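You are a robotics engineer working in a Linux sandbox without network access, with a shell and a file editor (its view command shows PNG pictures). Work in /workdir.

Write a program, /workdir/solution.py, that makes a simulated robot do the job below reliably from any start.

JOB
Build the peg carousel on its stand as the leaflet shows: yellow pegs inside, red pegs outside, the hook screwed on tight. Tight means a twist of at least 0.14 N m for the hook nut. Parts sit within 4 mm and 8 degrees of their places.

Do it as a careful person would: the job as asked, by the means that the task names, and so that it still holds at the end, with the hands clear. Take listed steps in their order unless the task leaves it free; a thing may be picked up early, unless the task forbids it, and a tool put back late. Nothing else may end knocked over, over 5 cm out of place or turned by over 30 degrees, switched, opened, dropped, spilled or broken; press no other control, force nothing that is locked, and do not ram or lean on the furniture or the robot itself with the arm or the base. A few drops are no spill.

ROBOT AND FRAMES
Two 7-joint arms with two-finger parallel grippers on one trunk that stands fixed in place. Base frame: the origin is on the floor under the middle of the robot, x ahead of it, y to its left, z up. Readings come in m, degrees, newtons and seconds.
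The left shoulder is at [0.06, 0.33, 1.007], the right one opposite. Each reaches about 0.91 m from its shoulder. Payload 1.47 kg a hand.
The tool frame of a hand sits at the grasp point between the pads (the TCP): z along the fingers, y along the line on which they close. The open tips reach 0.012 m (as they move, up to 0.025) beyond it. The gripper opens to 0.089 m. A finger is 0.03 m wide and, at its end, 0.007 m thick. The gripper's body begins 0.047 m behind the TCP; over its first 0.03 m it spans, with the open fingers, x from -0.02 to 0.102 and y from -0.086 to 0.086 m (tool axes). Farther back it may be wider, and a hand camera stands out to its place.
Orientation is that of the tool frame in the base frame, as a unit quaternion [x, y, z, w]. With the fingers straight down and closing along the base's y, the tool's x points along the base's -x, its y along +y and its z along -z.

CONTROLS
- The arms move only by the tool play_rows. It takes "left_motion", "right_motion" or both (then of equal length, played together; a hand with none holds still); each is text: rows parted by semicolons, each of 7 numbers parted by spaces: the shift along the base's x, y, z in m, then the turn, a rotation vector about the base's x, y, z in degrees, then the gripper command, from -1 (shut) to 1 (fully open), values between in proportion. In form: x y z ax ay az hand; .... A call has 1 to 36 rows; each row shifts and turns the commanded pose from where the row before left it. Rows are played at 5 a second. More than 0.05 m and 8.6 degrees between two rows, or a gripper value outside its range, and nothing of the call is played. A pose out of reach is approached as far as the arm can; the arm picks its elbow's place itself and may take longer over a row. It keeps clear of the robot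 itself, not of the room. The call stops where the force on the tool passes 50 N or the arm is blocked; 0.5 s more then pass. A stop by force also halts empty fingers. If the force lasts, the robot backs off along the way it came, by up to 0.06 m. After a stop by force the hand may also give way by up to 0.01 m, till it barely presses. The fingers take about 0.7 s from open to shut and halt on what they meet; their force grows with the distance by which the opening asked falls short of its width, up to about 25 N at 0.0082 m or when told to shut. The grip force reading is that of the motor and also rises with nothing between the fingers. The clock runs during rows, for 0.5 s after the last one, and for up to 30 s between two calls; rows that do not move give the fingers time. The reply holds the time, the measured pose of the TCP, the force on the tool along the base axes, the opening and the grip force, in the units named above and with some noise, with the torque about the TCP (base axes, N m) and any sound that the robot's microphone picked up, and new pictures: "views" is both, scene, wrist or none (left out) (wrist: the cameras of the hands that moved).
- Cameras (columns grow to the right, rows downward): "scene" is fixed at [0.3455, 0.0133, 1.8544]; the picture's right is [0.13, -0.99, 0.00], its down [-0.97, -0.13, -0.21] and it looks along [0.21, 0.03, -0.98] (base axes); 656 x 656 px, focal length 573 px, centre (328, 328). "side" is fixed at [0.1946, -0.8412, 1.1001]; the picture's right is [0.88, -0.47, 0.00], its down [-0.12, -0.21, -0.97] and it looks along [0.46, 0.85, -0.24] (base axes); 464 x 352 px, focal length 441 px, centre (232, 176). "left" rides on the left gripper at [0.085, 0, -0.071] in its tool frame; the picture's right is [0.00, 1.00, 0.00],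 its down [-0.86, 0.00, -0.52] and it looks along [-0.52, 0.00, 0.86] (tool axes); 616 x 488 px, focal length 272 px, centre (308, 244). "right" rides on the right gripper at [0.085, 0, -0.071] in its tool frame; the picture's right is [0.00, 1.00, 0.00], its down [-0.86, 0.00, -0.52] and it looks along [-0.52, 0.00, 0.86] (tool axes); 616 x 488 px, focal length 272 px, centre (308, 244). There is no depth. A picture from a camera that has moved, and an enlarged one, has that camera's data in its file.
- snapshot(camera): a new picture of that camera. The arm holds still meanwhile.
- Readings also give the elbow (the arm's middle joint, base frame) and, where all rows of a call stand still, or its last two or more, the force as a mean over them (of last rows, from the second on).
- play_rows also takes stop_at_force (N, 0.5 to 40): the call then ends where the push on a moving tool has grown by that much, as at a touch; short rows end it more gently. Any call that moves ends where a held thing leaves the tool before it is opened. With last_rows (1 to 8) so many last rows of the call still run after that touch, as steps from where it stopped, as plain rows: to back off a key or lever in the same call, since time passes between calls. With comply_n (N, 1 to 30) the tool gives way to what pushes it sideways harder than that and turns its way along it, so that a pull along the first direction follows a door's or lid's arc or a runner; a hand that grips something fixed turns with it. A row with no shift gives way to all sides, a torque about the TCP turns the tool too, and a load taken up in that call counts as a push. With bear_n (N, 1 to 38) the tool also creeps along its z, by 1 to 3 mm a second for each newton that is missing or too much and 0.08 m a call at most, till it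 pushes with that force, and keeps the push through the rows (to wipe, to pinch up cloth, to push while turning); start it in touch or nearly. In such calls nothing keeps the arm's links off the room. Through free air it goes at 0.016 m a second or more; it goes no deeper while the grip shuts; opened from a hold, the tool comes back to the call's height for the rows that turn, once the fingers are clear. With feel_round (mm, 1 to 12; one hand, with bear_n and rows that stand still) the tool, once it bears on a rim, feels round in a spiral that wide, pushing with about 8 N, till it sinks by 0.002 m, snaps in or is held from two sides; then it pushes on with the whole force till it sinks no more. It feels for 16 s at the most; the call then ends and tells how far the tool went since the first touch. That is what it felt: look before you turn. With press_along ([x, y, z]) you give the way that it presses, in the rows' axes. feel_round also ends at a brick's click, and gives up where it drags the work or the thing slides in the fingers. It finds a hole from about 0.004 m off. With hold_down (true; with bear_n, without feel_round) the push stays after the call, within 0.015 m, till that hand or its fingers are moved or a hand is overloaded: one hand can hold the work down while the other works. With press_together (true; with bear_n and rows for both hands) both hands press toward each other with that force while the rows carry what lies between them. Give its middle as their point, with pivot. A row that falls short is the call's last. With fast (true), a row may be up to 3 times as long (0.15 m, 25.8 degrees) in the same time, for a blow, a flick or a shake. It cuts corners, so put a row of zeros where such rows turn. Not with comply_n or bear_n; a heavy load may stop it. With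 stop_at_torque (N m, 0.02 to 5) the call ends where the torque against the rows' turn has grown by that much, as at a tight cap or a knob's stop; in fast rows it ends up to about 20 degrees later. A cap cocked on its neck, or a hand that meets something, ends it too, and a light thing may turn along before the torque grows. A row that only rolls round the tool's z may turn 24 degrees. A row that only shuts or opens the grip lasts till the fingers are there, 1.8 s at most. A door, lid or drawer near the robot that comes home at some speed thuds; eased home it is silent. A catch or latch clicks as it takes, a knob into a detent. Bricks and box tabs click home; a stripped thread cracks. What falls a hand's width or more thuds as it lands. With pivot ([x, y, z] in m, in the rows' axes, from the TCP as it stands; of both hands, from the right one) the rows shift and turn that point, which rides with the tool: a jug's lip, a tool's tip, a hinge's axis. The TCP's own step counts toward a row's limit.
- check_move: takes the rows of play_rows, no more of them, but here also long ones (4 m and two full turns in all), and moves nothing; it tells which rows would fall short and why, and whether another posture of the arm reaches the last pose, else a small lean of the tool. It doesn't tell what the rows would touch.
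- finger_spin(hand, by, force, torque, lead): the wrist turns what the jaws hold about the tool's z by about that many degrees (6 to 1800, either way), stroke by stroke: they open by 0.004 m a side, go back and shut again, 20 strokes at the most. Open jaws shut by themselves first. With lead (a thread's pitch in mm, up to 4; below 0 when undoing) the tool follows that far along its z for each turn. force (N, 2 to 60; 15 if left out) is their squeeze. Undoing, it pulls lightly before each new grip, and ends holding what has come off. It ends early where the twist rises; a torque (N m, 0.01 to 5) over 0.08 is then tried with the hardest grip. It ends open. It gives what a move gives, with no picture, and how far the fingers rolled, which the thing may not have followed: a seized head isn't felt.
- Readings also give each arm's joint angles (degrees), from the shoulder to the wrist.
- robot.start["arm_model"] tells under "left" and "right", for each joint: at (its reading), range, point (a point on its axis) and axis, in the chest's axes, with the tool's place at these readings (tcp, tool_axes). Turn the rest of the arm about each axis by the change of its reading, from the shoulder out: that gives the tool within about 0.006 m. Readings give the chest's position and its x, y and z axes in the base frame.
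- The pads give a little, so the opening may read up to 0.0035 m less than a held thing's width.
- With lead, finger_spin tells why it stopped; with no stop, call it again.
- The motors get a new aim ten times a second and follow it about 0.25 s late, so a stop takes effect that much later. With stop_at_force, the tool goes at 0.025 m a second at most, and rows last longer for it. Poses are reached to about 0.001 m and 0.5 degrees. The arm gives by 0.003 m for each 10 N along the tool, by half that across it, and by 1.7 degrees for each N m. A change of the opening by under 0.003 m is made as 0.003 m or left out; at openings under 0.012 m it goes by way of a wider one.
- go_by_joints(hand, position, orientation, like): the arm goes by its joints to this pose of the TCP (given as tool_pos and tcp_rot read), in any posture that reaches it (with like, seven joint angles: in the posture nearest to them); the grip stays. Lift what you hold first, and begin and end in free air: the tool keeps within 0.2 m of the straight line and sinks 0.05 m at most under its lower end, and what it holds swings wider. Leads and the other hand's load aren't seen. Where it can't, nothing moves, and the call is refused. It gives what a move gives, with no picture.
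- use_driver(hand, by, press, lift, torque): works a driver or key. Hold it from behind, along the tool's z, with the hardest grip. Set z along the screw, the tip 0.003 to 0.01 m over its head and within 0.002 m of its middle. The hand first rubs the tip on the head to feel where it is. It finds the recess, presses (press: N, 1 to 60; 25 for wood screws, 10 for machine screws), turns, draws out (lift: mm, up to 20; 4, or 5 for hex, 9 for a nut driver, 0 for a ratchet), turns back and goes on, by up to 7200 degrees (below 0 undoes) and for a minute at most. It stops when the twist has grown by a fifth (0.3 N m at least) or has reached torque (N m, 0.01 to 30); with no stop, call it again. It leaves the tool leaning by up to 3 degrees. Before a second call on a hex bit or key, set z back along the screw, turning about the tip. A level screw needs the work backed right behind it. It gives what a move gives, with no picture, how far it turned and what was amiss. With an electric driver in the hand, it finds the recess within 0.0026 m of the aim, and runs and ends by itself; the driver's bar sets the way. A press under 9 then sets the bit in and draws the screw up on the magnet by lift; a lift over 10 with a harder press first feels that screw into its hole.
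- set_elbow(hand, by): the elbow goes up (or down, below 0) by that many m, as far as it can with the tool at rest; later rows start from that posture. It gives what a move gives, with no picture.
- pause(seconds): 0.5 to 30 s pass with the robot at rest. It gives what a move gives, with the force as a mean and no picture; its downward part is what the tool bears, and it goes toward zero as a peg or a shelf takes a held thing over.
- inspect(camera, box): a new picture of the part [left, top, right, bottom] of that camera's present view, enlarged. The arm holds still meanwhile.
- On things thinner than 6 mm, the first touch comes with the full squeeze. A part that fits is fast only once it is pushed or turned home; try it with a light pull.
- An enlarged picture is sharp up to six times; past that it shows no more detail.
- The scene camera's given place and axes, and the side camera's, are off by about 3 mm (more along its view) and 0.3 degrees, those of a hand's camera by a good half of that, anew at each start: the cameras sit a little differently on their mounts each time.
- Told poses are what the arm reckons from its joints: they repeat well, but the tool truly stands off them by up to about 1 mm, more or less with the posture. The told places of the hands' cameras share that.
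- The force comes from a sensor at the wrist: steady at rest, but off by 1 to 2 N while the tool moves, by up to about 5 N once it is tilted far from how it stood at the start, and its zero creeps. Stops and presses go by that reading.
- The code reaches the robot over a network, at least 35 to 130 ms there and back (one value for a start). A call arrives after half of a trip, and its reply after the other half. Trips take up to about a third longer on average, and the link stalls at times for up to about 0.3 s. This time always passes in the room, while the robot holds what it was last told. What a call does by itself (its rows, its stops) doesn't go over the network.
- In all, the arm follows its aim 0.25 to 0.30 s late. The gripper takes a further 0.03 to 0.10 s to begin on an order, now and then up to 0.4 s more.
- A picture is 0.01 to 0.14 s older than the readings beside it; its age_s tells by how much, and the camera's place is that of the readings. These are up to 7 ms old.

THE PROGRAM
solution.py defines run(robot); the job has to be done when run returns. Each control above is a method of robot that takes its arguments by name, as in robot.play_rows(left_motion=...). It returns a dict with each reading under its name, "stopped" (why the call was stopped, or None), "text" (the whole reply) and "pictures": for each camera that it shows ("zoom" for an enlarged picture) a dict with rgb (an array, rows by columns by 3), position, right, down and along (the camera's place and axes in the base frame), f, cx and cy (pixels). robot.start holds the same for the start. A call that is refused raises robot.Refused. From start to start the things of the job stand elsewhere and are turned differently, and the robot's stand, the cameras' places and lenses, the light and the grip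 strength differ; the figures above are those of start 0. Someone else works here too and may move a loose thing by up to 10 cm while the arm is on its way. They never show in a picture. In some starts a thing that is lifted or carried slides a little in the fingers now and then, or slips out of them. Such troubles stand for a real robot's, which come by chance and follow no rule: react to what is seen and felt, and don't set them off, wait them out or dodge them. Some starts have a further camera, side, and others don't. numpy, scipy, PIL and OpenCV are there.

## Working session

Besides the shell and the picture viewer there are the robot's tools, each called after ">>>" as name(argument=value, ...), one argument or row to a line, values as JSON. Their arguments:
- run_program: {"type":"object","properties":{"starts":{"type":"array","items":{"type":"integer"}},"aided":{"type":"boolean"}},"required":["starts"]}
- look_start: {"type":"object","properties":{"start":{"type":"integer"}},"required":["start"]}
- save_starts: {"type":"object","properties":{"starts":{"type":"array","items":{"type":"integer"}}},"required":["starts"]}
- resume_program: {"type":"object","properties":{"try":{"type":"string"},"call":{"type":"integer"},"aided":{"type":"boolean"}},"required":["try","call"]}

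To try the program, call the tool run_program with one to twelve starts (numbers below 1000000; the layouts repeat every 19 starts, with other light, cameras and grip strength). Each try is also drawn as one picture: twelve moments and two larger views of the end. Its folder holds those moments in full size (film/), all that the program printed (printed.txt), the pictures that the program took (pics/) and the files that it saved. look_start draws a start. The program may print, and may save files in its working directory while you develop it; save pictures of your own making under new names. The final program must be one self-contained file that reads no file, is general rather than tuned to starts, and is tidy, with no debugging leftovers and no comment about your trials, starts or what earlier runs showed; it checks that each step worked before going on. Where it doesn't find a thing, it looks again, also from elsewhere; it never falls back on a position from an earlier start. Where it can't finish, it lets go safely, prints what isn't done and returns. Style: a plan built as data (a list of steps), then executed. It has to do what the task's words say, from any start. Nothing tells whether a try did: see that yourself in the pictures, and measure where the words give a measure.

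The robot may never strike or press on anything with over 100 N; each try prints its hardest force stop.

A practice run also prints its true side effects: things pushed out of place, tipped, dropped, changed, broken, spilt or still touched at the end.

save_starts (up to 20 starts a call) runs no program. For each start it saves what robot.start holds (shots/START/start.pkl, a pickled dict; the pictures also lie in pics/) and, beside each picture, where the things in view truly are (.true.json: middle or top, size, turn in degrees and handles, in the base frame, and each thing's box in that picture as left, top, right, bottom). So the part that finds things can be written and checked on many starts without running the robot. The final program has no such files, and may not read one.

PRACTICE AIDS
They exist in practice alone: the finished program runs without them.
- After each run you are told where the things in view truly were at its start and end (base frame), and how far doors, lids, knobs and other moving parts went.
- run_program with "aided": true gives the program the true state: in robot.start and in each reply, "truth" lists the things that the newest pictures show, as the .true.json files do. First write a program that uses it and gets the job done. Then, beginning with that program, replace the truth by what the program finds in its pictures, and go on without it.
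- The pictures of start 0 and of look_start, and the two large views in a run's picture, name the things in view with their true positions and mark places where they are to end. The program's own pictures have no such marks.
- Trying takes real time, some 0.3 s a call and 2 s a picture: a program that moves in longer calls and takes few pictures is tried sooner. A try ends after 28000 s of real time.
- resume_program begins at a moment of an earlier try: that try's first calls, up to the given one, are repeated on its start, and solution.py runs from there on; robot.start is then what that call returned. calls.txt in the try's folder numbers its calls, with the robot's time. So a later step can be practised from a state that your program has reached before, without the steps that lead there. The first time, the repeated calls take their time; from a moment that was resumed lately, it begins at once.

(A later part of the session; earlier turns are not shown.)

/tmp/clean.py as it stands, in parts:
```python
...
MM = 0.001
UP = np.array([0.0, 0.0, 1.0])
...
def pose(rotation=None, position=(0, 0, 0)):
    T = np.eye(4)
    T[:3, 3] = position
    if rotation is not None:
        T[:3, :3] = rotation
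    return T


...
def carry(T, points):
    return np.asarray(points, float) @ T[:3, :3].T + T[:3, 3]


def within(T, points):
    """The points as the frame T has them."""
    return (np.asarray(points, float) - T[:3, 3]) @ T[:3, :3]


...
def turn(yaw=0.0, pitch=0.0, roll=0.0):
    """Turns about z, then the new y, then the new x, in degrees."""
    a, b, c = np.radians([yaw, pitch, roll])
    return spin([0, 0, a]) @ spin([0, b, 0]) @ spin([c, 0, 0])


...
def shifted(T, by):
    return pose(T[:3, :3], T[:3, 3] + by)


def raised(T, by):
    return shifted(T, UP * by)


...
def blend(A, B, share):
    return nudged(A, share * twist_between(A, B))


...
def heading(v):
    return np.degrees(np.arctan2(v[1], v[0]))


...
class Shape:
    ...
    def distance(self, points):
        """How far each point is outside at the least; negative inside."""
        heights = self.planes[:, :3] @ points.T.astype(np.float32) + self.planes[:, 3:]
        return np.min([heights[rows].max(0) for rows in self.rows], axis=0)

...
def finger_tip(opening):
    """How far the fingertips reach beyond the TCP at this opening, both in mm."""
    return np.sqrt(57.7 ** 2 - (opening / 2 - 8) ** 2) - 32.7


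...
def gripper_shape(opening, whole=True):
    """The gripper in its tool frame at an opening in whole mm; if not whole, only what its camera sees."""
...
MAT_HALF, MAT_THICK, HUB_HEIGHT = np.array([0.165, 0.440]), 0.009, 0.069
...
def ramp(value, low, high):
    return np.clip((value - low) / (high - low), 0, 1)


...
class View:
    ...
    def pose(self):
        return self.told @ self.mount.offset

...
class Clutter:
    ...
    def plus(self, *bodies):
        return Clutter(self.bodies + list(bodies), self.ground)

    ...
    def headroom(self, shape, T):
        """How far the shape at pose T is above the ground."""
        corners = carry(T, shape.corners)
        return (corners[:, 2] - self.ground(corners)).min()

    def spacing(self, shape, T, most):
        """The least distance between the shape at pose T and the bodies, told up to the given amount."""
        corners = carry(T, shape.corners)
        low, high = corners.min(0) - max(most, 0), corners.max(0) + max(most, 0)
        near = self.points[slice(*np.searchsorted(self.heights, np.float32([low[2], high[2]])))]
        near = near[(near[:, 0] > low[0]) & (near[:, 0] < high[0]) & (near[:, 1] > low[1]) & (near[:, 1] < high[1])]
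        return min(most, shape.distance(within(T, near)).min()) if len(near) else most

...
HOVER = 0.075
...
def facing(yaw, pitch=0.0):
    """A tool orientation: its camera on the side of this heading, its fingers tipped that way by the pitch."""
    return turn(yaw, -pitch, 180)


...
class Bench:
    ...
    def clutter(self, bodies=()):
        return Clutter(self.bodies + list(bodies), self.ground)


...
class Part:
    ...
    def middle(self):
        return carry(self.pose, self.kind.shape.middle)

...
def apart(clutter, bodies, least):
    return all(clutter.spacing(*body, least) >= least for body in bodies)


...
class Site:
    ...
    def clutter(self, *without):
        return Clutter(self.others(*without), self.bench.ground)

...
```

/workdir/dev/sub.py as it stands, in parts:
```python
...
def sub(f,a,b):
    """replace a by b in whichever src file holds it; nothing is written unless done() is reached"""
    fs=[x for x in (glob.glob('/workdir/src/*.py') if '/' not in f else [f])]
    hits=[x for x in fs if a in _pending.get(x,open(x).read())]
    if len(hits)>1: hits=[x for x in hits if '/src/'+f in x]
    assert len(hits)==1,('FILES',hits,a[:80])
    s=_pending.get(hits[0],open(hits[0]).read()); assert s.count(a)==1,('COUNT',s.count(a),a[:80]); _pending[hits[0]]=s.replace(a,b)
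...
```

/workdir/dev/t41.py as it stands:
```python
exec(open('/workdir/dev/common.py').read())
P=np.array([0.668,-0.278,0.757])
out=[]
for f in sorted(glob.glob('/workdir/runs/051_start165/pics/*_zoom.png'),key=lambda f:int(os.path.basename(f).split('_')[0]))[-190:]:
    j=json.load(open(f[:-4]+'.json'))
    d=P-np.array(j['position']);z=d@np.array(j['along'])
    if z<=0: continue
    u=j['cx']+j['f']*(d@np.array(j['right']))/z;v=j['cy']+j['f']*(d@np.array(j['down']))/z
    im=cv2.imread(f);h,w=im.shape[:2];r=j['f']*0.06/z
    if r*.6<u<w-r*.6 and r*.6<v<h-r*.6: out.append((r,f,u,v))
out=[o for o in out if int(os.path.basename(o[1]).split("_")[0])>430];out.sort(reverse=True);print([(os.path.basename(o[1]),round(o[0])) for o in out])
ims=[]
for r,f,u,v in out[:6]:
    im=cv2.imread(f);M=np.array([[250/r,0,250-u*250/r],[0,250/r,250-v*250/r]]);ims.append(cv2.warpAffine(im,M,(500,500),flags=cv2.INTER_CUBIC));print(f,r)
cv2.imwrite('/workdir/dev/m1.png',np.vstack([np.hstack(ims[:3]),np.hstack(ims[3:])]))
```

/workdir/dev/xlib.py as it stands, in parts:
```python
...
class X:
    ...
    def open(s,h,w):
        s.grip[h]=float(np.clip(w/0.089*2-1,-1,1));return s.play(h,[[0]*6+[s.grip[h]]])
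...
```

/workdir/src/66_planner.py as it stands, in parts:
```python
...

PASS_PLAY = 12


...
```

View /workdir/dev/m1.png

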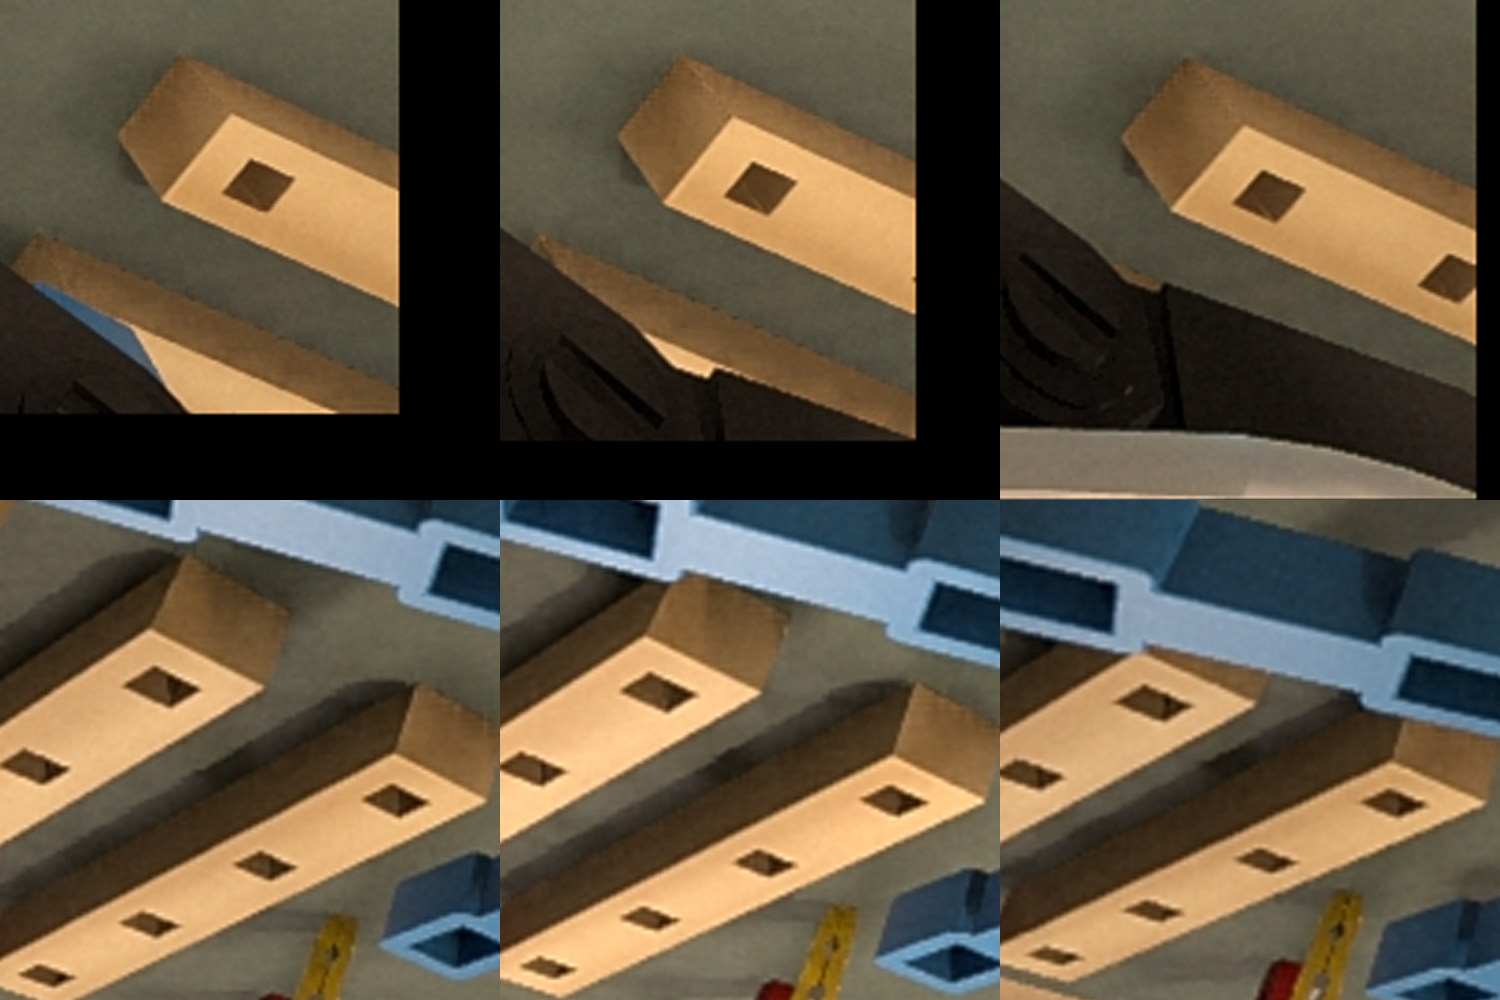

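```bash
cd /workdir && sed -i 's/if r\*.6<u<w-r\*.6 and r\*.6<v<h-r\*.6/if 0<u<w and 0<v<h/; s/>430\]/>510]/' dev/t41.py && sed -i 's/^cv2.imwrite/ims+=[np.zeros((500,500,3),"u1")]*(6-len(ims))\ncv2.imwrite/' dev/t41.py && python dev/t41.py
```

```text
[('601_zoom.png', 108), ('589_zoom.png', 108), ('576_zoom.png', 108), ('564_zoom.png', 108), ('551_zoom.png', 108), ('539_zoom.png', 108), ('526_zoom.png', 108)]
/workdir/runs/051_start165/pics/601_zoom.png 108.05378411141136
/workdir/runs/051_start165/pics/589_zoom.png 108.05378411141136
/workdir/runs/051_start165/pics/576_zoom.png 108.05378411141136
/workdir/runs/051_start165/pics/564_zoom.png 108.05378411141136
/workdir/runs/051_start165/pics/551_zoom.png 108.05378411141136
/workdir/runs/051_start165/pics/539_zoom.png 108.05378411141136
```

View /workdir/dev/m1.png

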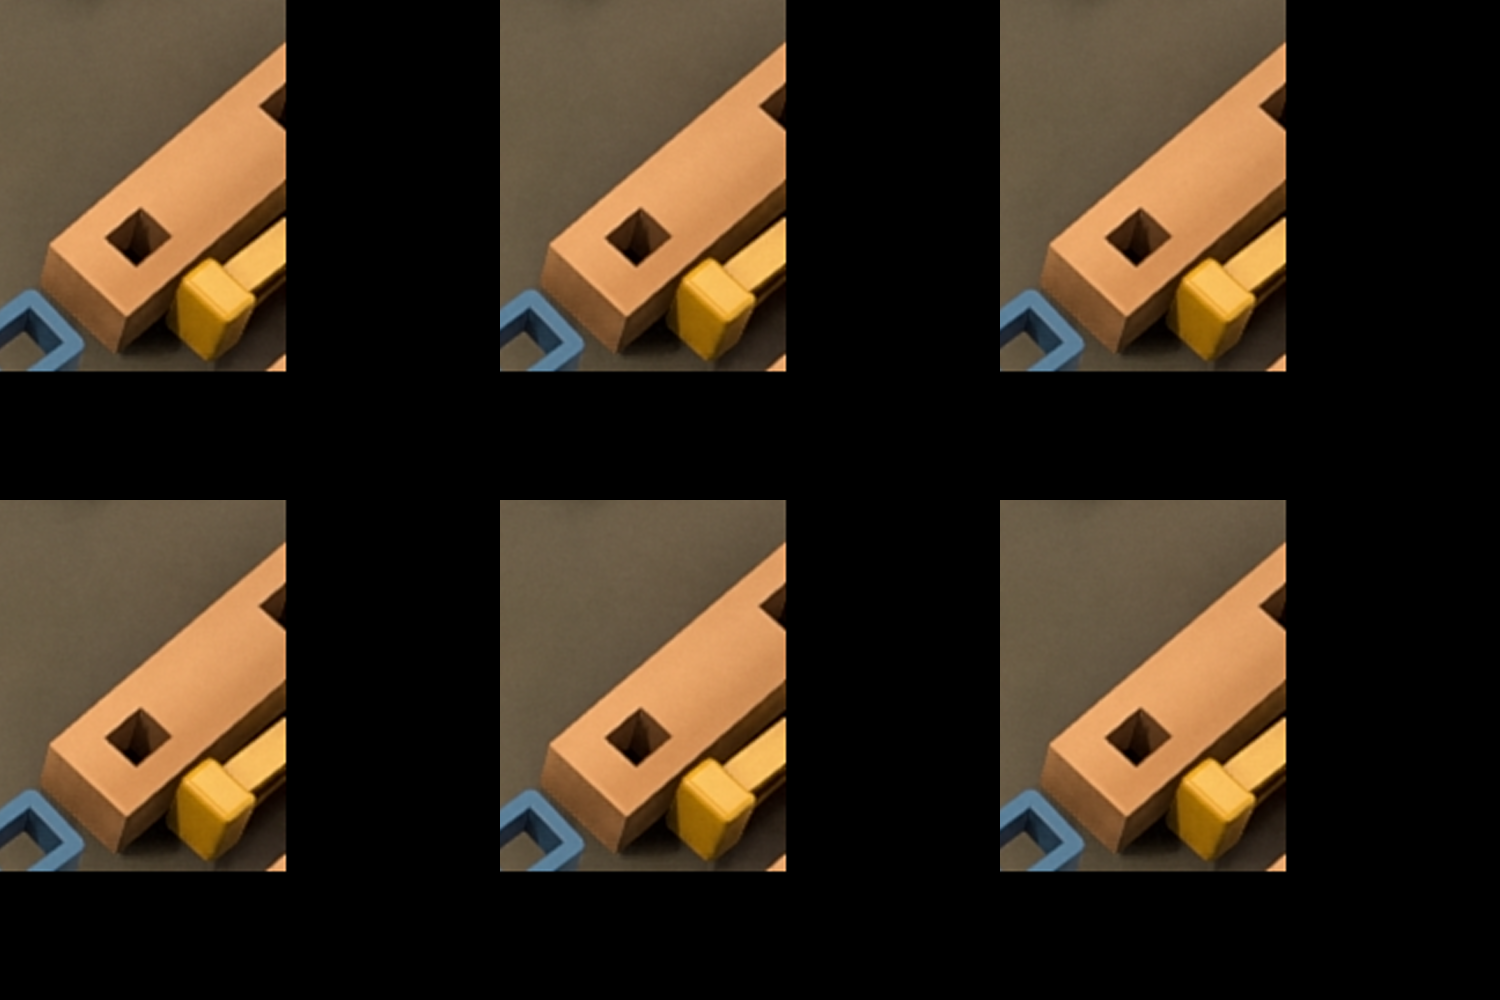

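```bash
cd /workdir && cat dev/t22.py; echo ------; cat dev/xlib.py | head -60; echo -----; cat dev/x15.py | head -60; echo ----; sed -n 1,94p src/10_shapes.py; cat dev/sub.py dev/final.py
```

```text
exec(open('/workdir/dev/common.py').read())
# coverage: one part dropped at random anywhere on the mat, with noise.  args: run call stage N region
run,n=sys.argv[1],int(sys.argv[2]);stage=int(sys.argv[3]);N=int(sys.argv[4]);region=sys.argv[5]
j=job_at(run,n);j.setbacks=0;rng=np.random.default_rng(stage)
class Done(Exception): pass
def pick(hold): raise Done(show(hold))
j.pick=pick
order=j.arm_seats+j.groups['the stud']+j.groups['the inner holes']+j.groups['the outer holes']
for k,s in enumerate(order): s.part=Part(s.kind,s.pose) if k<stage else None
j.loose=[];seat=order[stage];kind=seat.kind;group=[g for g in j.groups.values() if seat in g][0]
ATT={PEG:[turn(0,0,90),turn(0,-84),turn(0,0,90)],HOOK:[turn(),turn(-93,-67,-102),turn(-145,-85,-179)],ARM:[turn(0,11),turn(0,-2,90),turn(0,0,180),turn(0,-2,-90)]}[kind.shape]
ATT=[kind.shape.at_rest(R) for R in ATT]
def cases():
  for k in range(N):
    while True:
        a=k%len(ATT);R=turn(rng.uniform(0,360))@ATT[a]
        if region=='hub': at=j.bench.hub[:3,3]+turn(rng.uniform(0,360))[:,0]*0.15*np.sqrt(rng.uniform(0.1,1))
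        else: at=carry(j.bench.mat,np.array([rng.uniform(-150,130),rng.uniform(*{'blocks':(-380,-150),'rails':(150,430)}[region]),0])*MM)
        T=pose(R,at-R@kind.shape.middle);T=raised(T,j.bench.mat[2,3]-carry(T,kind.shape.corners)[:,2].min())
        if j.clutter().spacing(kind.shape,T,2*MM)>0 and not overlap(Part(kind,T),j.others()): break
    yield a,T,nudged(T,rng.normal(size=6)*[.4e-3,.4e-3,.7e-3,.02,.02,.02])
res=[]
for a,T,noisy in cases():
    p=Part(kind,noisy);j.loose=[p];t=time.time()
    if hasattr(j,'grounded'): p.pose=j.grounded(p)
    try: ok=j.park(p);out='--'
    except Done as e: out=str(e)
    if out=='--':
        tr=j.plan([s for s in group if not s.part]);out=('T '+show(tr.pick)) if tr else 'FAIL'
    if out=='FAIL' and hasattr(j,'best_shove'):
        sh=j.best_shove(p);out='SHOVE '+str(sh and sh[1:]) if sh else 'FAIL'
    res.append(out[:4])
    rel=p.middle-j.bench.hub[:3,3]
    if out[:4] in('FAIL','SHOV') or '-v' in sys.argv: print(kind.name,'att',a,(within(j.bench.mat,p.middle)[:2]*1e3).round(),'r%d az%d'%(np.hypot(*rel[:2])*1e3,heading(rel)),'dir%d'%heading(T[:3,2 if kind.shape is not ARM else 0]),out,'%.0fs'%(time.time()-t),flush=True)
    j.loose=[]
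print('stage',stage,region,'fail',res.count('FAIL'),'shove',res.count('SHOV'),'/',N)
------
import numpy as np, pickle, time, os
from scipy.spatial.transform import Rotation as Rot
np.set_printoptions(precision=4,suppress=True,linewidth=160)
def unit(v): v=np.asarray(v,float); return v/np.linalg.norm(v)
def pose(R,p):
    T=np.eye(4);T[:3,:3]=R;T[:3,3]=p;return T
def rv(v): return Rot.from_rotvec(np.asarray(v,float)).as_matrix()
def Rz(d): return rv([0,0,np.radians(d)])
def Ry(d): return rv([0,np.radians(d),0])
def Rx(d): return rv([np.radians(d),0,0])
def toolR(yaw,pitch=0,roll=0):
    "yaw: heading of tool x (camera side); pitch>0: fingers point toward heading"
    return Rz(yaw)@Ry(-pitch)@Rx(roll)@np.diag([1.,-1,-1])
CAMP=np.array([0.085,0,-0.071]);CAMA=unit([-0.5165,0,0.8563])
class X:
    def __init__(s,robot):
        s.r=robot;s.st=dict(robot.start);s.grip={h:robot.start[h+'_opening']/0.089*2-1 for h in('left','right')};s.log=[];s.t0=time.time()
    def call(s,name,**k):
        t=time.time()
        r=getattr(s.r,name)(**k)
        if 't' in r: s.st.update({a:b for a,b in r.items() if a not in('pictures',)})
        s.log.append((name,k,{a:b for a,b in r.items() if a not in('pictures','truth')},time.time()-t))
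        return r
    def T(s,h): return pose(Rot.from_quat(s.st[h+'_tcp_rot']).as_matrix(),s.st[h+'_tool_pos'])
    def rows(s,A,B,g,step=0.045,turn=8):
        d=B[:3,3]-A[:3,3];w=np.degrees(Rot.from_matrix(B[:3,:3]@A[:3,:3].T).as_rotvec())
        n=max(1,int(np.ceil(max(np.linalg.norm(d)/step,np.linalg.norm(w)/turn))))
        return [list(d/n)+list(w/n)+[g]]*n
    def play(s,h,rows,**k):
        for i in range(0,len(rows),36):
            r=s.call('play_rows',**{h+'_motion':';'.join(' '.join('%.5f'%v for v in x) for x in rows[i:i+36])},**k)
            if r['stopped']: print('STOP',r['stopped']);break
        return r
    def go(s,h,*Ts,opening=None,step=0.045,turn=8,**k):
        if opening is not None: s.grip[h]=float(np.clip(opening/0.089*2-1,-1,1))
        A=s.T(h);rows=[]
        for B in Ts: rows+=s.rows(A,B,s.grip[h],step,turn);A=B
        r=s.play(h,rows,**k)
        C=s.T(h);e=C[:3,3]-A[:3,3]
        print(h,'at',C[:3,3],'err mm',np.round(e*1000,1),'deg %.2f'%np.degrees(Rot.from_matrix(C[:3,:3]@A[:3,:3].T).magnitude()),s.st[h+'_joint angles'],'t',s.st['t'],'real %.0f'%(time.time()-s.t0))
        return r
    def open(s,h,w):
        s.grip[h]=float(np.clip(w/0.089*2-1,-1,1));return s.play(h,[[0]*6+[s.grip[h]]])
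    def cam(s,h):
        T=s.T(h);R=T[:3,:3]
        al=R@CAMA;ri=R[:,1]
        return T[:3,3]+R@CAMP,np.array([ri,np.cross(al,ri),al])
    def zoom(s,h,P,size,tag=''):
        if h in('left','right'):
            c,R=s.cam(h);f,cx,cy=271.6,308,244
        else:
            p=s.r.start['pictures'][h];c=p['position'];R=np.array([p['right'],p['down'],p['along']]);f,cx,cy=p['f'],p['cx'],p['cy']
        q=R@(np.array(P)-c);u=cx+f*q[0]/q[2];v=cy+f*q[1]/q[2];hh=f*size/2/q[2];hw=hh*cx/cy
        box=[int(max(0,u-hw)),int(max(0,v-hh)),int(min(2*cx,u+hw)),int(min(2*cy,v+hh))]
        r=s.call('inspect',camera=h,box=box)
        s.n=getattr(s,'n',0)+1
        print('pic',s.n,tag,h,box)
        s.log.append(('pic',dict(n=s.n,tag=tag,cam=h),dict(s.st,pictures=None,truth=None),0))
        return r['pictures']['zoom']
    def view(s,P,R,dist,off=0):
-----
STRAYS = np.array([0.5, 2.0, 2.5, 3, 3.5, 4]) * MM
----


# ---------------------------------------------------------------- shapes

class Shape:
    """A union of convex pieces, each given by the points (in mm) that span it."""

    def __init__(self, pieces, spacing=2.0):
        self.hulls = [ConvexHull(np.asarray(points, float) * MM) for points in pieces]
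        self.spacing = spacing * MM
        planes = [np.unique(hull.equations.round(7), axis=0) for hull in self.hulls]
        self.rows = [slice(*ends) for ends in itertools.pairwise(np.cumsum([0] + [len(p) for p in planes]))]
        self.planes = np.vstack(planes).astype(np.float32)
        self.corners = np.vstack([hull.points[hull.vertices] for hull in self.hulls])
        self.middle = (self.corners.min(0) + self.corners.max(0)) / 2
        self.radius = np.linalg.norm(self.corners - self.middle, axis=1).max()

    def distance(self, points):
        """How far each point is outside at the least; negative inside."""
        heights = self.planes[:, :3] @ points.T.astype(np.float32) + self.planes[:, 3:]
        return np.min([heights[rows].max(0) for rows in self.rows], axis=0)

    def first_hit(self, eye, points):
        """Where the ray from the eye through each point (at 1) enters the shape; inf if it misses."""
        rays = points - eye
        hit = np.full(len(points), np.inf)
        middle = self.middle - eye
        near = np.flatnonzero((rays @ middle) ** 2 > (middle @ middle - self.radius ** 2) * dot(rays, rays))
        if len(near):
            slope = self.planes[:, :3] @ rays[near].T.astype(np.float32)
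            slope[slope == 0] = 1e-12
            at = -(self.planes[:, :3] @ eye.astype(np.float32) + self.planes[:, 3])[:, None] / slope
            enter, leave = np.where(slope < 0, at, 0), np.where(slope > 0, at, np.inf)
            enter, leave = np.array([(enter[rows].max(0), leave[rows].min(0)) for rows in self.rows]).transpose(1, 0, 2)
            hit[near] = np.where(enter < leave, enter, np.inf).min(0)
        return hit

    @cached_property
    def edges(self):
        """Samples along the outer edges: point, direction and the normals of both faces."""
        samples = []
        for hull in self.hulls:
            for face, neighbours in enumerate(hull.neighbors):
                for corner, other in enumerate(neighbours):
                    one, two = hull.equations[face, :3], hull.equations[other, :3]
                    if other < face or one @ two > 0.9999:
                        continue
                    a, b = hull.points[np.delete(hull.simplices[face], corner)]
                    count = int(np.linalg.norm(b - a) / self.spacing + 0.63)
                    samples += [(a + (b - a) * (k + 0.5) / count, unit(b - a), one, two) for k in range(count)]
        point, along, one, two = np.array(samples).transpose(1, 0, 2)
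        free = np.ones(len(point), bool)
        for face, other in ((one, two), (two, one)):
            inward = face * (face * other).sum(1, keepdims=True) - other
            inward /= np.linalg.norm(inward, axis=1, keepdims=True)
            free &= self.distance(point + 0.05 * MM * face + 0.1 * MM * inward) > 0
        return point[free], along[free], one[free], two[free]

    @cached_property
    def cloud(self):
        """Points that cover the surface, about one and a half spacings apart."""
        points = []
        for hull in self.hulls:
            for a, b, c in hull.points[hull.simplices]:
                n = int(max(map(np.linalg.norm, (b - a, c - a, c - b))) / self.spacing) + 1
                i, j = np.triu_indices(n + 1)
                points.append(a + np.outer(i, b - a) / n + np.outer(j - i, c - a) / n)
        points = np.vstack(points)
        points = points[self.distance(points) > -0.05 * MM]
        outermost = np.argsort(-np.linalg.norm(points - self.middle, axis=1))
        return thinned(points[outermost], 1.5 * self.spacing)

    def at_rest(self, R):
        """The attitude nearest to R in which the shape lies still on a level top."""
        normals, offsets = np.split(ConvexHull(self.corners).equations, [3], axis=1)
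        centre = self.cloud.mean(0)
        feet = centre - normals * (normals @ centre[:, None] + offsets)
        steady = normals[(normals @ feet.T + offsets).max(0) < 1e-7] @ R.T
        down = steady[steady[:, 2].argmin()]
        return spin(units(np.cross(UP, down)) * np.radians(lean(-down))) @ R


def thinned(points, cell):
    return points[np.unique(np.floor(points / cell + 0.5), axis=0, return_index=True)[1]]


def box(xs, ys, zs):
    return np.array(list(itertools.product(xs, ys, zs)), float)


def circle(radius, sides, start=0.0, end=360.0):
    angles = np.radians(np.linspace(start, end, sides + 1))
    return radius * np.c_[np.cos(angles), np.sin(angles)]

import glob,atexit,sys
_pending={}
def sub(f,a,b):
    """replace a by b in whichever src file holds it; nothing is written unless done() is reached"""
    fs=[x for x in (glob.glob('/workdir/src/*.py') if '/' not in f else [f])]
    hits=[x for x in fs if a in _pending.get(x,open(x).read())]
    if len(hits)>1: hits=[x for x in hits if '/src/'+f in x]
    assert len(hits)==1,('FILES',hits,a[:80])
    s=_pending.get(hits[0],open(hits[0]).read()); assert s.count(a)==1,('COUNT',s.count(a),a[:80]); _pending[hits[0]]=s.replace(a,b)
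def done():
    for f,s in _pending.items(): open(f,'w').write(s)
    print('edited',[f.split('/')[-1] for f in _pending]);_pending.clear()
import glob,re,ast,sys,collections
text=''.join(open(f).read() for f in sorted(glob.glob('/workdir/src/*.py')))
lines=[l for l in text.split('\n') if not re.match(r'\s*(log\(|shot\(|_FITS)',l)]
text='\n'.join(lines)
tree=ast.parse(text)
out=sys.argv[1] if len(sys.argv)>1 else '/workdir/solution.py'
open(out,'w').write(text)
# unused checks
loads=collections.Counter(); attrs=collections.Counter()
for n in ast.walk(tree):
    if isinstance(n,ast.Name) and isinstance(n.ctx,ast.Load): loads[n.id]+=1
    if isinstance(n,ast.Attribute) and isinstance(n.ctx,ast.Load): attrs[n.attr]+=1
for n in tree.body:
    names=[]
    if isinstance(n,(ast.FunctionDef,ast.ClassDef)): names=[n.name]
    elif isinstance(n,ast.Assign): names=[x.id for t in n.targets for x in ast.walk(t) if isinstance(x,ast.Name)]
    elif isinstance(n,(ast.Import,ast.ImportFrom)): names=[(a.asname or a.name) for a in n.names]
    for x in names:
        if not loads[x] and x!='run': print('unused global',x)
    if isinstance(n,ast.ClassDef):
        for m in n.body:
            if isinstance(m,ast.FunctionDef) and not m.name.startswith('__') and not attrs[m.name]: print('unused method',n.name,m.name)
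            if isinstance(m,ast.AnnAssign) and not attrs[m.target.id]: print('unused field',n.name,m.target.id)
for n in ast.walk(tree):
    if isinstance(n,ast.Attribute) and isinstance(n.ctx,ast.Store) and not attrs[n.attr]: print('unused attr',n.attr,n.lineno)
    if isinstance(n,ast.FunctionDef):
        L={x.id for x in ast.walk(n) if isinstance(x,ast.Name) and isinstance(x.ctx,ast.Load)}
        S={x.id for x in ast.walk(n) if isinstance(x,ast.Name) and isinstance(x.ctx,ast.Store)}|{a.arg for a in ast.walk(n) if isinstance(a,ast.arg)}
        for x in S-L-{'_','self'}: print('unused local',n.name,x)
# undefined names
import builtins
G={x.id for n in tree.body if isinstance(n,(ast.Assign,ast.For)) for x in ast.walk(n) if isinstance(x,ast.Name) and isinstance(x.ctx,ast.Store)}|{n.name for n in tree.body if isinstance(n,(ast.FunctionDef,ast.ClassDef))}|{(a.asname or a.name).split('.')[0] for n in tree.body if isinstance(n,(ast.Import,ast.ImportFrom)) for a in n.names}|set(dir(builtins))
for top in tree.body:
    for n in ([top] if isinstance(top,ast.FunctionDef) else [m for m in top.body if isinstance(m,ast.FunctionDef)] if isinstance(top,ast.ClassDef) else []):
        L={x.id for x in ast.walk(n) if isinstance(x,ast.Name) and isinstance(x.ctx,ast.Load)}
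        S={x.id for x in ast.walk(n) if isinstance(x,ast.Name) and isinstance(x.ctx,ast.Store)}|{a.arg for a in ast.walk(n) if isinstance(a,ast.arg)}|{f.name for f in ast.walk(n) if isinstance(f,ast.FunctionDef)}|{h.name for h in ast.walk(n) if isinstance(h,ast.ExceptHandler)}
        for x in L-S-G: print('UNDEFINED',n.name,x)
print(len(lines),'lines; longest',max(map(len,lines)))
```

```bash
cd /workdir && cat src/00_base.py | sed -n 1,126p; cat src/30_kinematics.py; ls runs/047_start146/ck | sort -n | tr '\n' ' '; (time python dev/t22.py 047_start146 464 12 45 blocks) 2>&1 | tail -20
```

```text
"""Builds the peg carousel: six arms into the hub, the hook nut onto its stud, then the pegs.

Every part is found by fitting its shape to the pictures, picked with a grip that also suits its
place (passed from hand to hand where it lies the wrong way round), measured again in the fingers,
set in by touch and looked at afterwards. Lengths are in metres, the parts' drawings in millimetres.
"""
import itertools
from contextlib import suppress
from dataclasses import dataclass, field
from functools import cached_property, lru_cache

import cv2
import numpy as np
from scipy import ndimage
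from scipy.spatial import ConvexHull, cKDTree
from scipy.spatial.transform import Rotation

MM = 0.001
UP = np.array([0.0, 0.0, 1.0])
HANDS = ("left", "right")
OTHER = {"left": "right", "right": "left"}


class Setback(Exception):
    """A step did not work; it can be tried again after a new look."""


# ---------------------------------------------------------------- poses (4 x 4 matrices)

def unit(v):
    return np.asarray(v, float) / np.linalg.norm(v)


def dot(a, b):
    return np.einsum("...i,...i", a, b)


def units(v):
    return v / np.maximum(np.linalg.norm(v, axis=-1, keepdims=True), 1e-9)


def pose(rotation=None, position=(0, 0, 0)):
    T = np.eye(4)
    T[:3, 3] = position
    if rotation is not None:
        T[:3, :3] = rotation
    return T


def inverse(T):
    return pose(T[:3, :3].T, -T[:3, :3].T @ T[:3, 3])


def carry(T, points):
    return np.asarray(points, float) @ T[:3, :3].T + T[:3, 3]


def within(T, points):
    """The points as the frame T has them."""
    return (np.asarray(points, float) - T[:3, 3]) @ T[:3, :3]


def spin(vector):
    """The rotation matrix of a rotation vector in radians."""
    return cv2.Rodrigues(np.asarray(vector, float))[0]


def turn(yaw=0.0, pitch=0.0, roll=0.0):
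    """Turns about z, then the new y, then the new x, in degrees."""
    a, b, c = np.radians([yaw, pitch, roll])
    return spin([0, 0, a]) @ spin([0, b, 0]) @ spin([c, 0, 0])


def turn_between(A, B):
    """The rotation vector, in base axes, that takes orientation A to B."""
    return Rotation.from_matrix(B[:3, :3] @ A[:3, :3].T).as_rotvec()


def degrees_between(A, B):
    return np.degrees(np.linalg.norm(turn_between(A, B)))


def shifted(T, by):
    return pose(T[:3, :3], T[:3, 3] + by)


def raised(T, by):
    return shifted(T, UP * by)


def nudged(T, twist):
    """T shifted and turned about its own origin, both in base axes."""
    return pose(spin(twist[3:]) @ T[:3, :3], T[:3, 3] + twist[:3])


def twist_between(A, B):
    return np.r_[B[:3, 3] - A[:3, 3], turn_between(A, B)]


def blend(A, B, share):
    return nudged(A, share * twist_between(A, B))


def cross_matrix(v):
    return np.array([[0, -v[2], v[1]], [v[2], 0, -v[0]], [-v[1], v[0], 0]])


def twist_map(frame, point):
    """Takes a twist of a frame, in its own axes, to the twist in base axes of a point riding on it."""
    R = frame[:3, :3]
    return np.block([[R, -cross_matrix(point - frame[:3, 3]) @ R], [np.zeros((3, 3)), R]])


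def stiffness(shift, degrees):
    """The inverse covariance of a pose that is known to within these amounts."""
    spread = np.r_[np.broadcast_to(shift, 3), np.radians(np.broadcast_to(degrees, 3))]
    return np.diag(spread ** -2.0)


def heading(v):
    return np.degrees(np.arctan2(v[1], v[0]))


def lean(v):
    """Degrees between a unit vector and straight up."""
    return np.degrees(np.arccos(np.clip(v[2], -1, 1)))


# ---------------------------------------------------------------- the robot's arms

def about(axis, angle, vector):
    """Vectors turned about axes that are square to them; all three may be arrays."""
    return vector * np.cos(angle)[..., None] + np.cross(axis, vector) * np.sin(angle)[..., None]


class Chain:
    """One arm's kinematics, with its joint axes as they lie when all readings are zero."""

    SWIVELS = np.radians([5, 20, -10, 35, -25, 50])

    def __init__(self, model, chest):
        self.points, self.axes = np.array(model["point"]), units(np.array(model["axis"]))
        links = self.links(-np.array(model["at"]))
        self.tool = chest @ links[-1] @ pose(np.array(model["tool_axes"]).T, model["tcp"])
        self.points = np.array([carry(chest @ T, p) for T, p in zip(links, self.points)])
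        self.axes = np.array([(chest @ T)[:3, :3] @ a for T, a in zip(links, self.axes)])
        self.sense = np.sign(self.axes.sum(1))
        self.shoulder, self.elbow, self.wrist = self.points[[0, 3, 4]]
        self.range = np.array(model["range"])
        at = self.points / MM
        limbs = ((1, at[0], at[2], 85), (2, at[2], at[3], 80), (3, at[3], at[4], 100), (5, at[4], at[6] - 97 * UP, 70))
        self.limbs = [(link, Shape([np.vstack([a + ball(radius, 45), b + ball(radius, 45)])], 12)) for link, a, b, radius in limbs]

    def links(self, joints):
        """How each link is moved away from where it lies with all readings zero."""
        T, moves = np.eye(4), []
        for point, axis, angle in zip(self.points, self.axes, np.radians(joints)):
            R = spin(axis * angle)
            T = T @ pose(R, point - R @ point)
            moves.append(T)
        return moves

    def roll(self, joints):
        """The wrist's roll about the tool's z; the two arms count it opposite ways."""
        return joints[..., 6] * self.sense[6]

    def bodies(self, joints):
        links = self.links(joints)
        return [(shape, links[link]) for link, shape in self.limbs]

    def solve(self, tools, margin=12.0):
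        """Elbow-up joint angles for tool poses (n, 4, 4), and how awkward each is (inf: out of reach)."""
        upper, fore, hand = self.elbow - self.shoulder, self.wrist - self.elbow, self.tool[:3, 3] - self.wrist
        a, b = np.linalg.norm(upper), np.linalg.norm(fore)
        slant_a, slant_b = np.arctan2(upper[0], upper[2]), np.arctan2(fore[0], fore[2])
        z, tcp = tools[:, None, :3, 2], tools[:, None, :3, 3]
        swivel = -np.sign(self.shoulder[1]) * self.SWIVELS * np.ones((len(tools), 1))
        y5 = units(np.cross(tcp - hand[2] * z - self.shoulder, z)) * np.ones((len(self.SWIVELS), 1))
        for _ in range(12):
            before = y5
            line = tcp - hand[0] * np.cross(y5, z) - hand[2] * z - self.shoulder
            fold = np.arccos(np.clip((dot(line, line) - a * a - b * b) / (2 * a * b), -1, 1))
            line = units(line)
            y3 = about(line, swivel, units(np.cross(UP, line)))
            z3 = about(y3, -slant_a - np.arctan2(b * np.sin(fold), a + b * np.cos(fold)), line)
            q4 = fold + slant_a - slant_b
            z4 = about(y3, q4, z3)
            y5 = units(y5 + 2 * units(np.cross(z4, z)))
        flip = np.where(np.cross(y3, z3)[..., 2] > 0, -1, 1)
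        q1 = np.arctan2(flip * z3[..., 1], flip * z3[..., 0])
        q2 = flip * np.arccos(np.clip(z3[..., 2], -1, 1))
        y2 = np.stack([-np.sin(q1), np.cos(q1), 0 * q1], -1)
        q3, q5, q6, q7 = (np.arctan2(dot(np.cross(u, v), axis), dot(u, v)) for u, v, axis in (
            (y2, y3, z3), (y3, y5, z4), (z4, z, y5), (y5, -tools[:, None, :3, 1], z)))
        joints = np.degrees(np.stack([q1, q2, q3, q4, q5, q6, q7], -1)) * self.sense
        q4, q5, q6, q7 = np.moveaxis(abs(joints[..., 3:]), -1, 0)
        awkward = (abs(self.SWIVELS - self.SWIVELS[0]) + ramp(q4, 60, 35) + ramp(q4, 140, 160) + ramp(q5, 70, 130)
                   + 2 * ramp(q6, 40, 12) + ramp(q6, 120, 160) + 1.5 * ramp(q7, 135, 170))
        allowed = ((joints > self.range[:, 0] + margin) & (joints < self.range[:, 1] - margin)).all(-1)
        allowed &= (q4 > 34 + margin / 2) & (q4 < 164 - margin / 2) & (joints[..., 5] > 8 + margin / 2)
        awkward[~allowed | (dot(before, y5) < 0.9998)] = np.inf
        rows, best = np.arange(len(tools)), awkward.argmin(1)
        return joints[rows, best], awkward[rows, best]
18.pk 58.pk 71.pk 86.pk 89.pk 110.pk 129.pk 134.pk 140.pk 156.pk 164.pk 179.pk 195.pk 212.pk 220.pk 237.pk 259.pk 309.pk 313.pk 320.pk 348.pk 351.pk 377.pk 406.pk 432.pk 458.pk 486.pk 495.pk 528.pk 532.pk 562.pk 590.pk 618.pk 646.pk 674.pk 677.pk 680.pk stage 12 blocks fail 0 shove 0 / 45

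real	4m2.794s
user	4m7.815s
sys	0m0.324s
```

```bash
cd /workdir && cp -r src bak/src_051 && cat > dev/e60.py <<'E'
exec(open('/workdir/dev/sub.py').read())
sub('66','''PASS_PLAY = 12
''','''RUN_UP, SHOVE_STEP = 5 * MM, 0.01
SHOVE_TURNS = ((0, 0), (180, 0), *itertools.product((90, -90), (0, 20, -20, 40, -40, 60, -60)))


def shoving_poses(part, forward, clutter):
    """Tool poses that have the shut fingertips low behind a part that is to go forward, each with its cost."""
    shut, cloud = gripper_shape(0), carry(part.pose, part.kind.shape.cloud)
    for (yaw, pitch), aside, height in itertools.product(SHOVE_TURNS, (0, 4, -4, 8, -8), (2.5, 8)):
        R = facing(heading(forward) + yaw, pitch)
        tool = pose(R, part.middle + (aside * np.cross(UP, forward) - R @ (-13 * np.sign(pitch), 0, finger_tip(0))) * MM)
        tool = raised(tool, height * MM - clutter.headroom(shut, tool))
        while (short := RUN_UP - shut.distance(within(tool, cloud)).min()) > 0:
            tool = shifted(tool, -forward * (short + MM / 2))
        met = cloud[shut.distance(within(shifted(tool, forward * 2 * RUN_UP), cloud)) < 0]
        if len(met) > 5 and met[:, 2].min() < part.middle[2] + 3 * MM and clutter.spacing(shut, tool, 2 * MM) >= 2 * MM:
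            yield tool, (pitch / 40) ** 2 + abs(aside) / 8 + 2 * ramp(len(met), 30, 6)


def shoves(hands, part, clutter, bench):
    """Ways to push a part over the mat, as (cost, hand, the tool's first pose, the part's shift)."""
    shape, shut, options, around = part.kind.shape, gripper_shape(0), [], clutter.plus(part.body)
    least = min(clutter.spacing(shape, part.pose, 3 * MM), 3 * MM) - MM

    def room_for_part(shift):
        on_mat = (abs(within(bench.mat, part.corners + shift)[:, :2]) < MAT_HALF - 0.01).all()
        return on_mat and clutter.spacing(shape, shifted(part.pose, shift), 3 * MM) >= least

    def room_for_fingers(tool):
        hover = shifted(tool, -tool[:3, 2] * HOVER)
        return (apart(around, [(shut, blend(tool, hover, share)) for share in np.linspace(0, 1, 6)], 2 * MM)
                and apart(around, [(shut, raised(hover, d)) for d in (0, 0.02, 0.05)], 4 * MM))

    for forward in (bench.mat[:3, :3] @ turn(yaw)[:, 0] for yaw in range(0, 360, 15)):
        shifts = list(itertools.takewhile(room_for_part, np.outer(np.arange(1, 24) * SHOVE_STEP, forward)))
        best = {}
        for tool, cost in shoving_poses(part, forward, clutter) if len(shifts) > 1 else ():
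            ...
    return options


PASS_PLAY = 12
''')
E
echo draft
```

```text
draft
```

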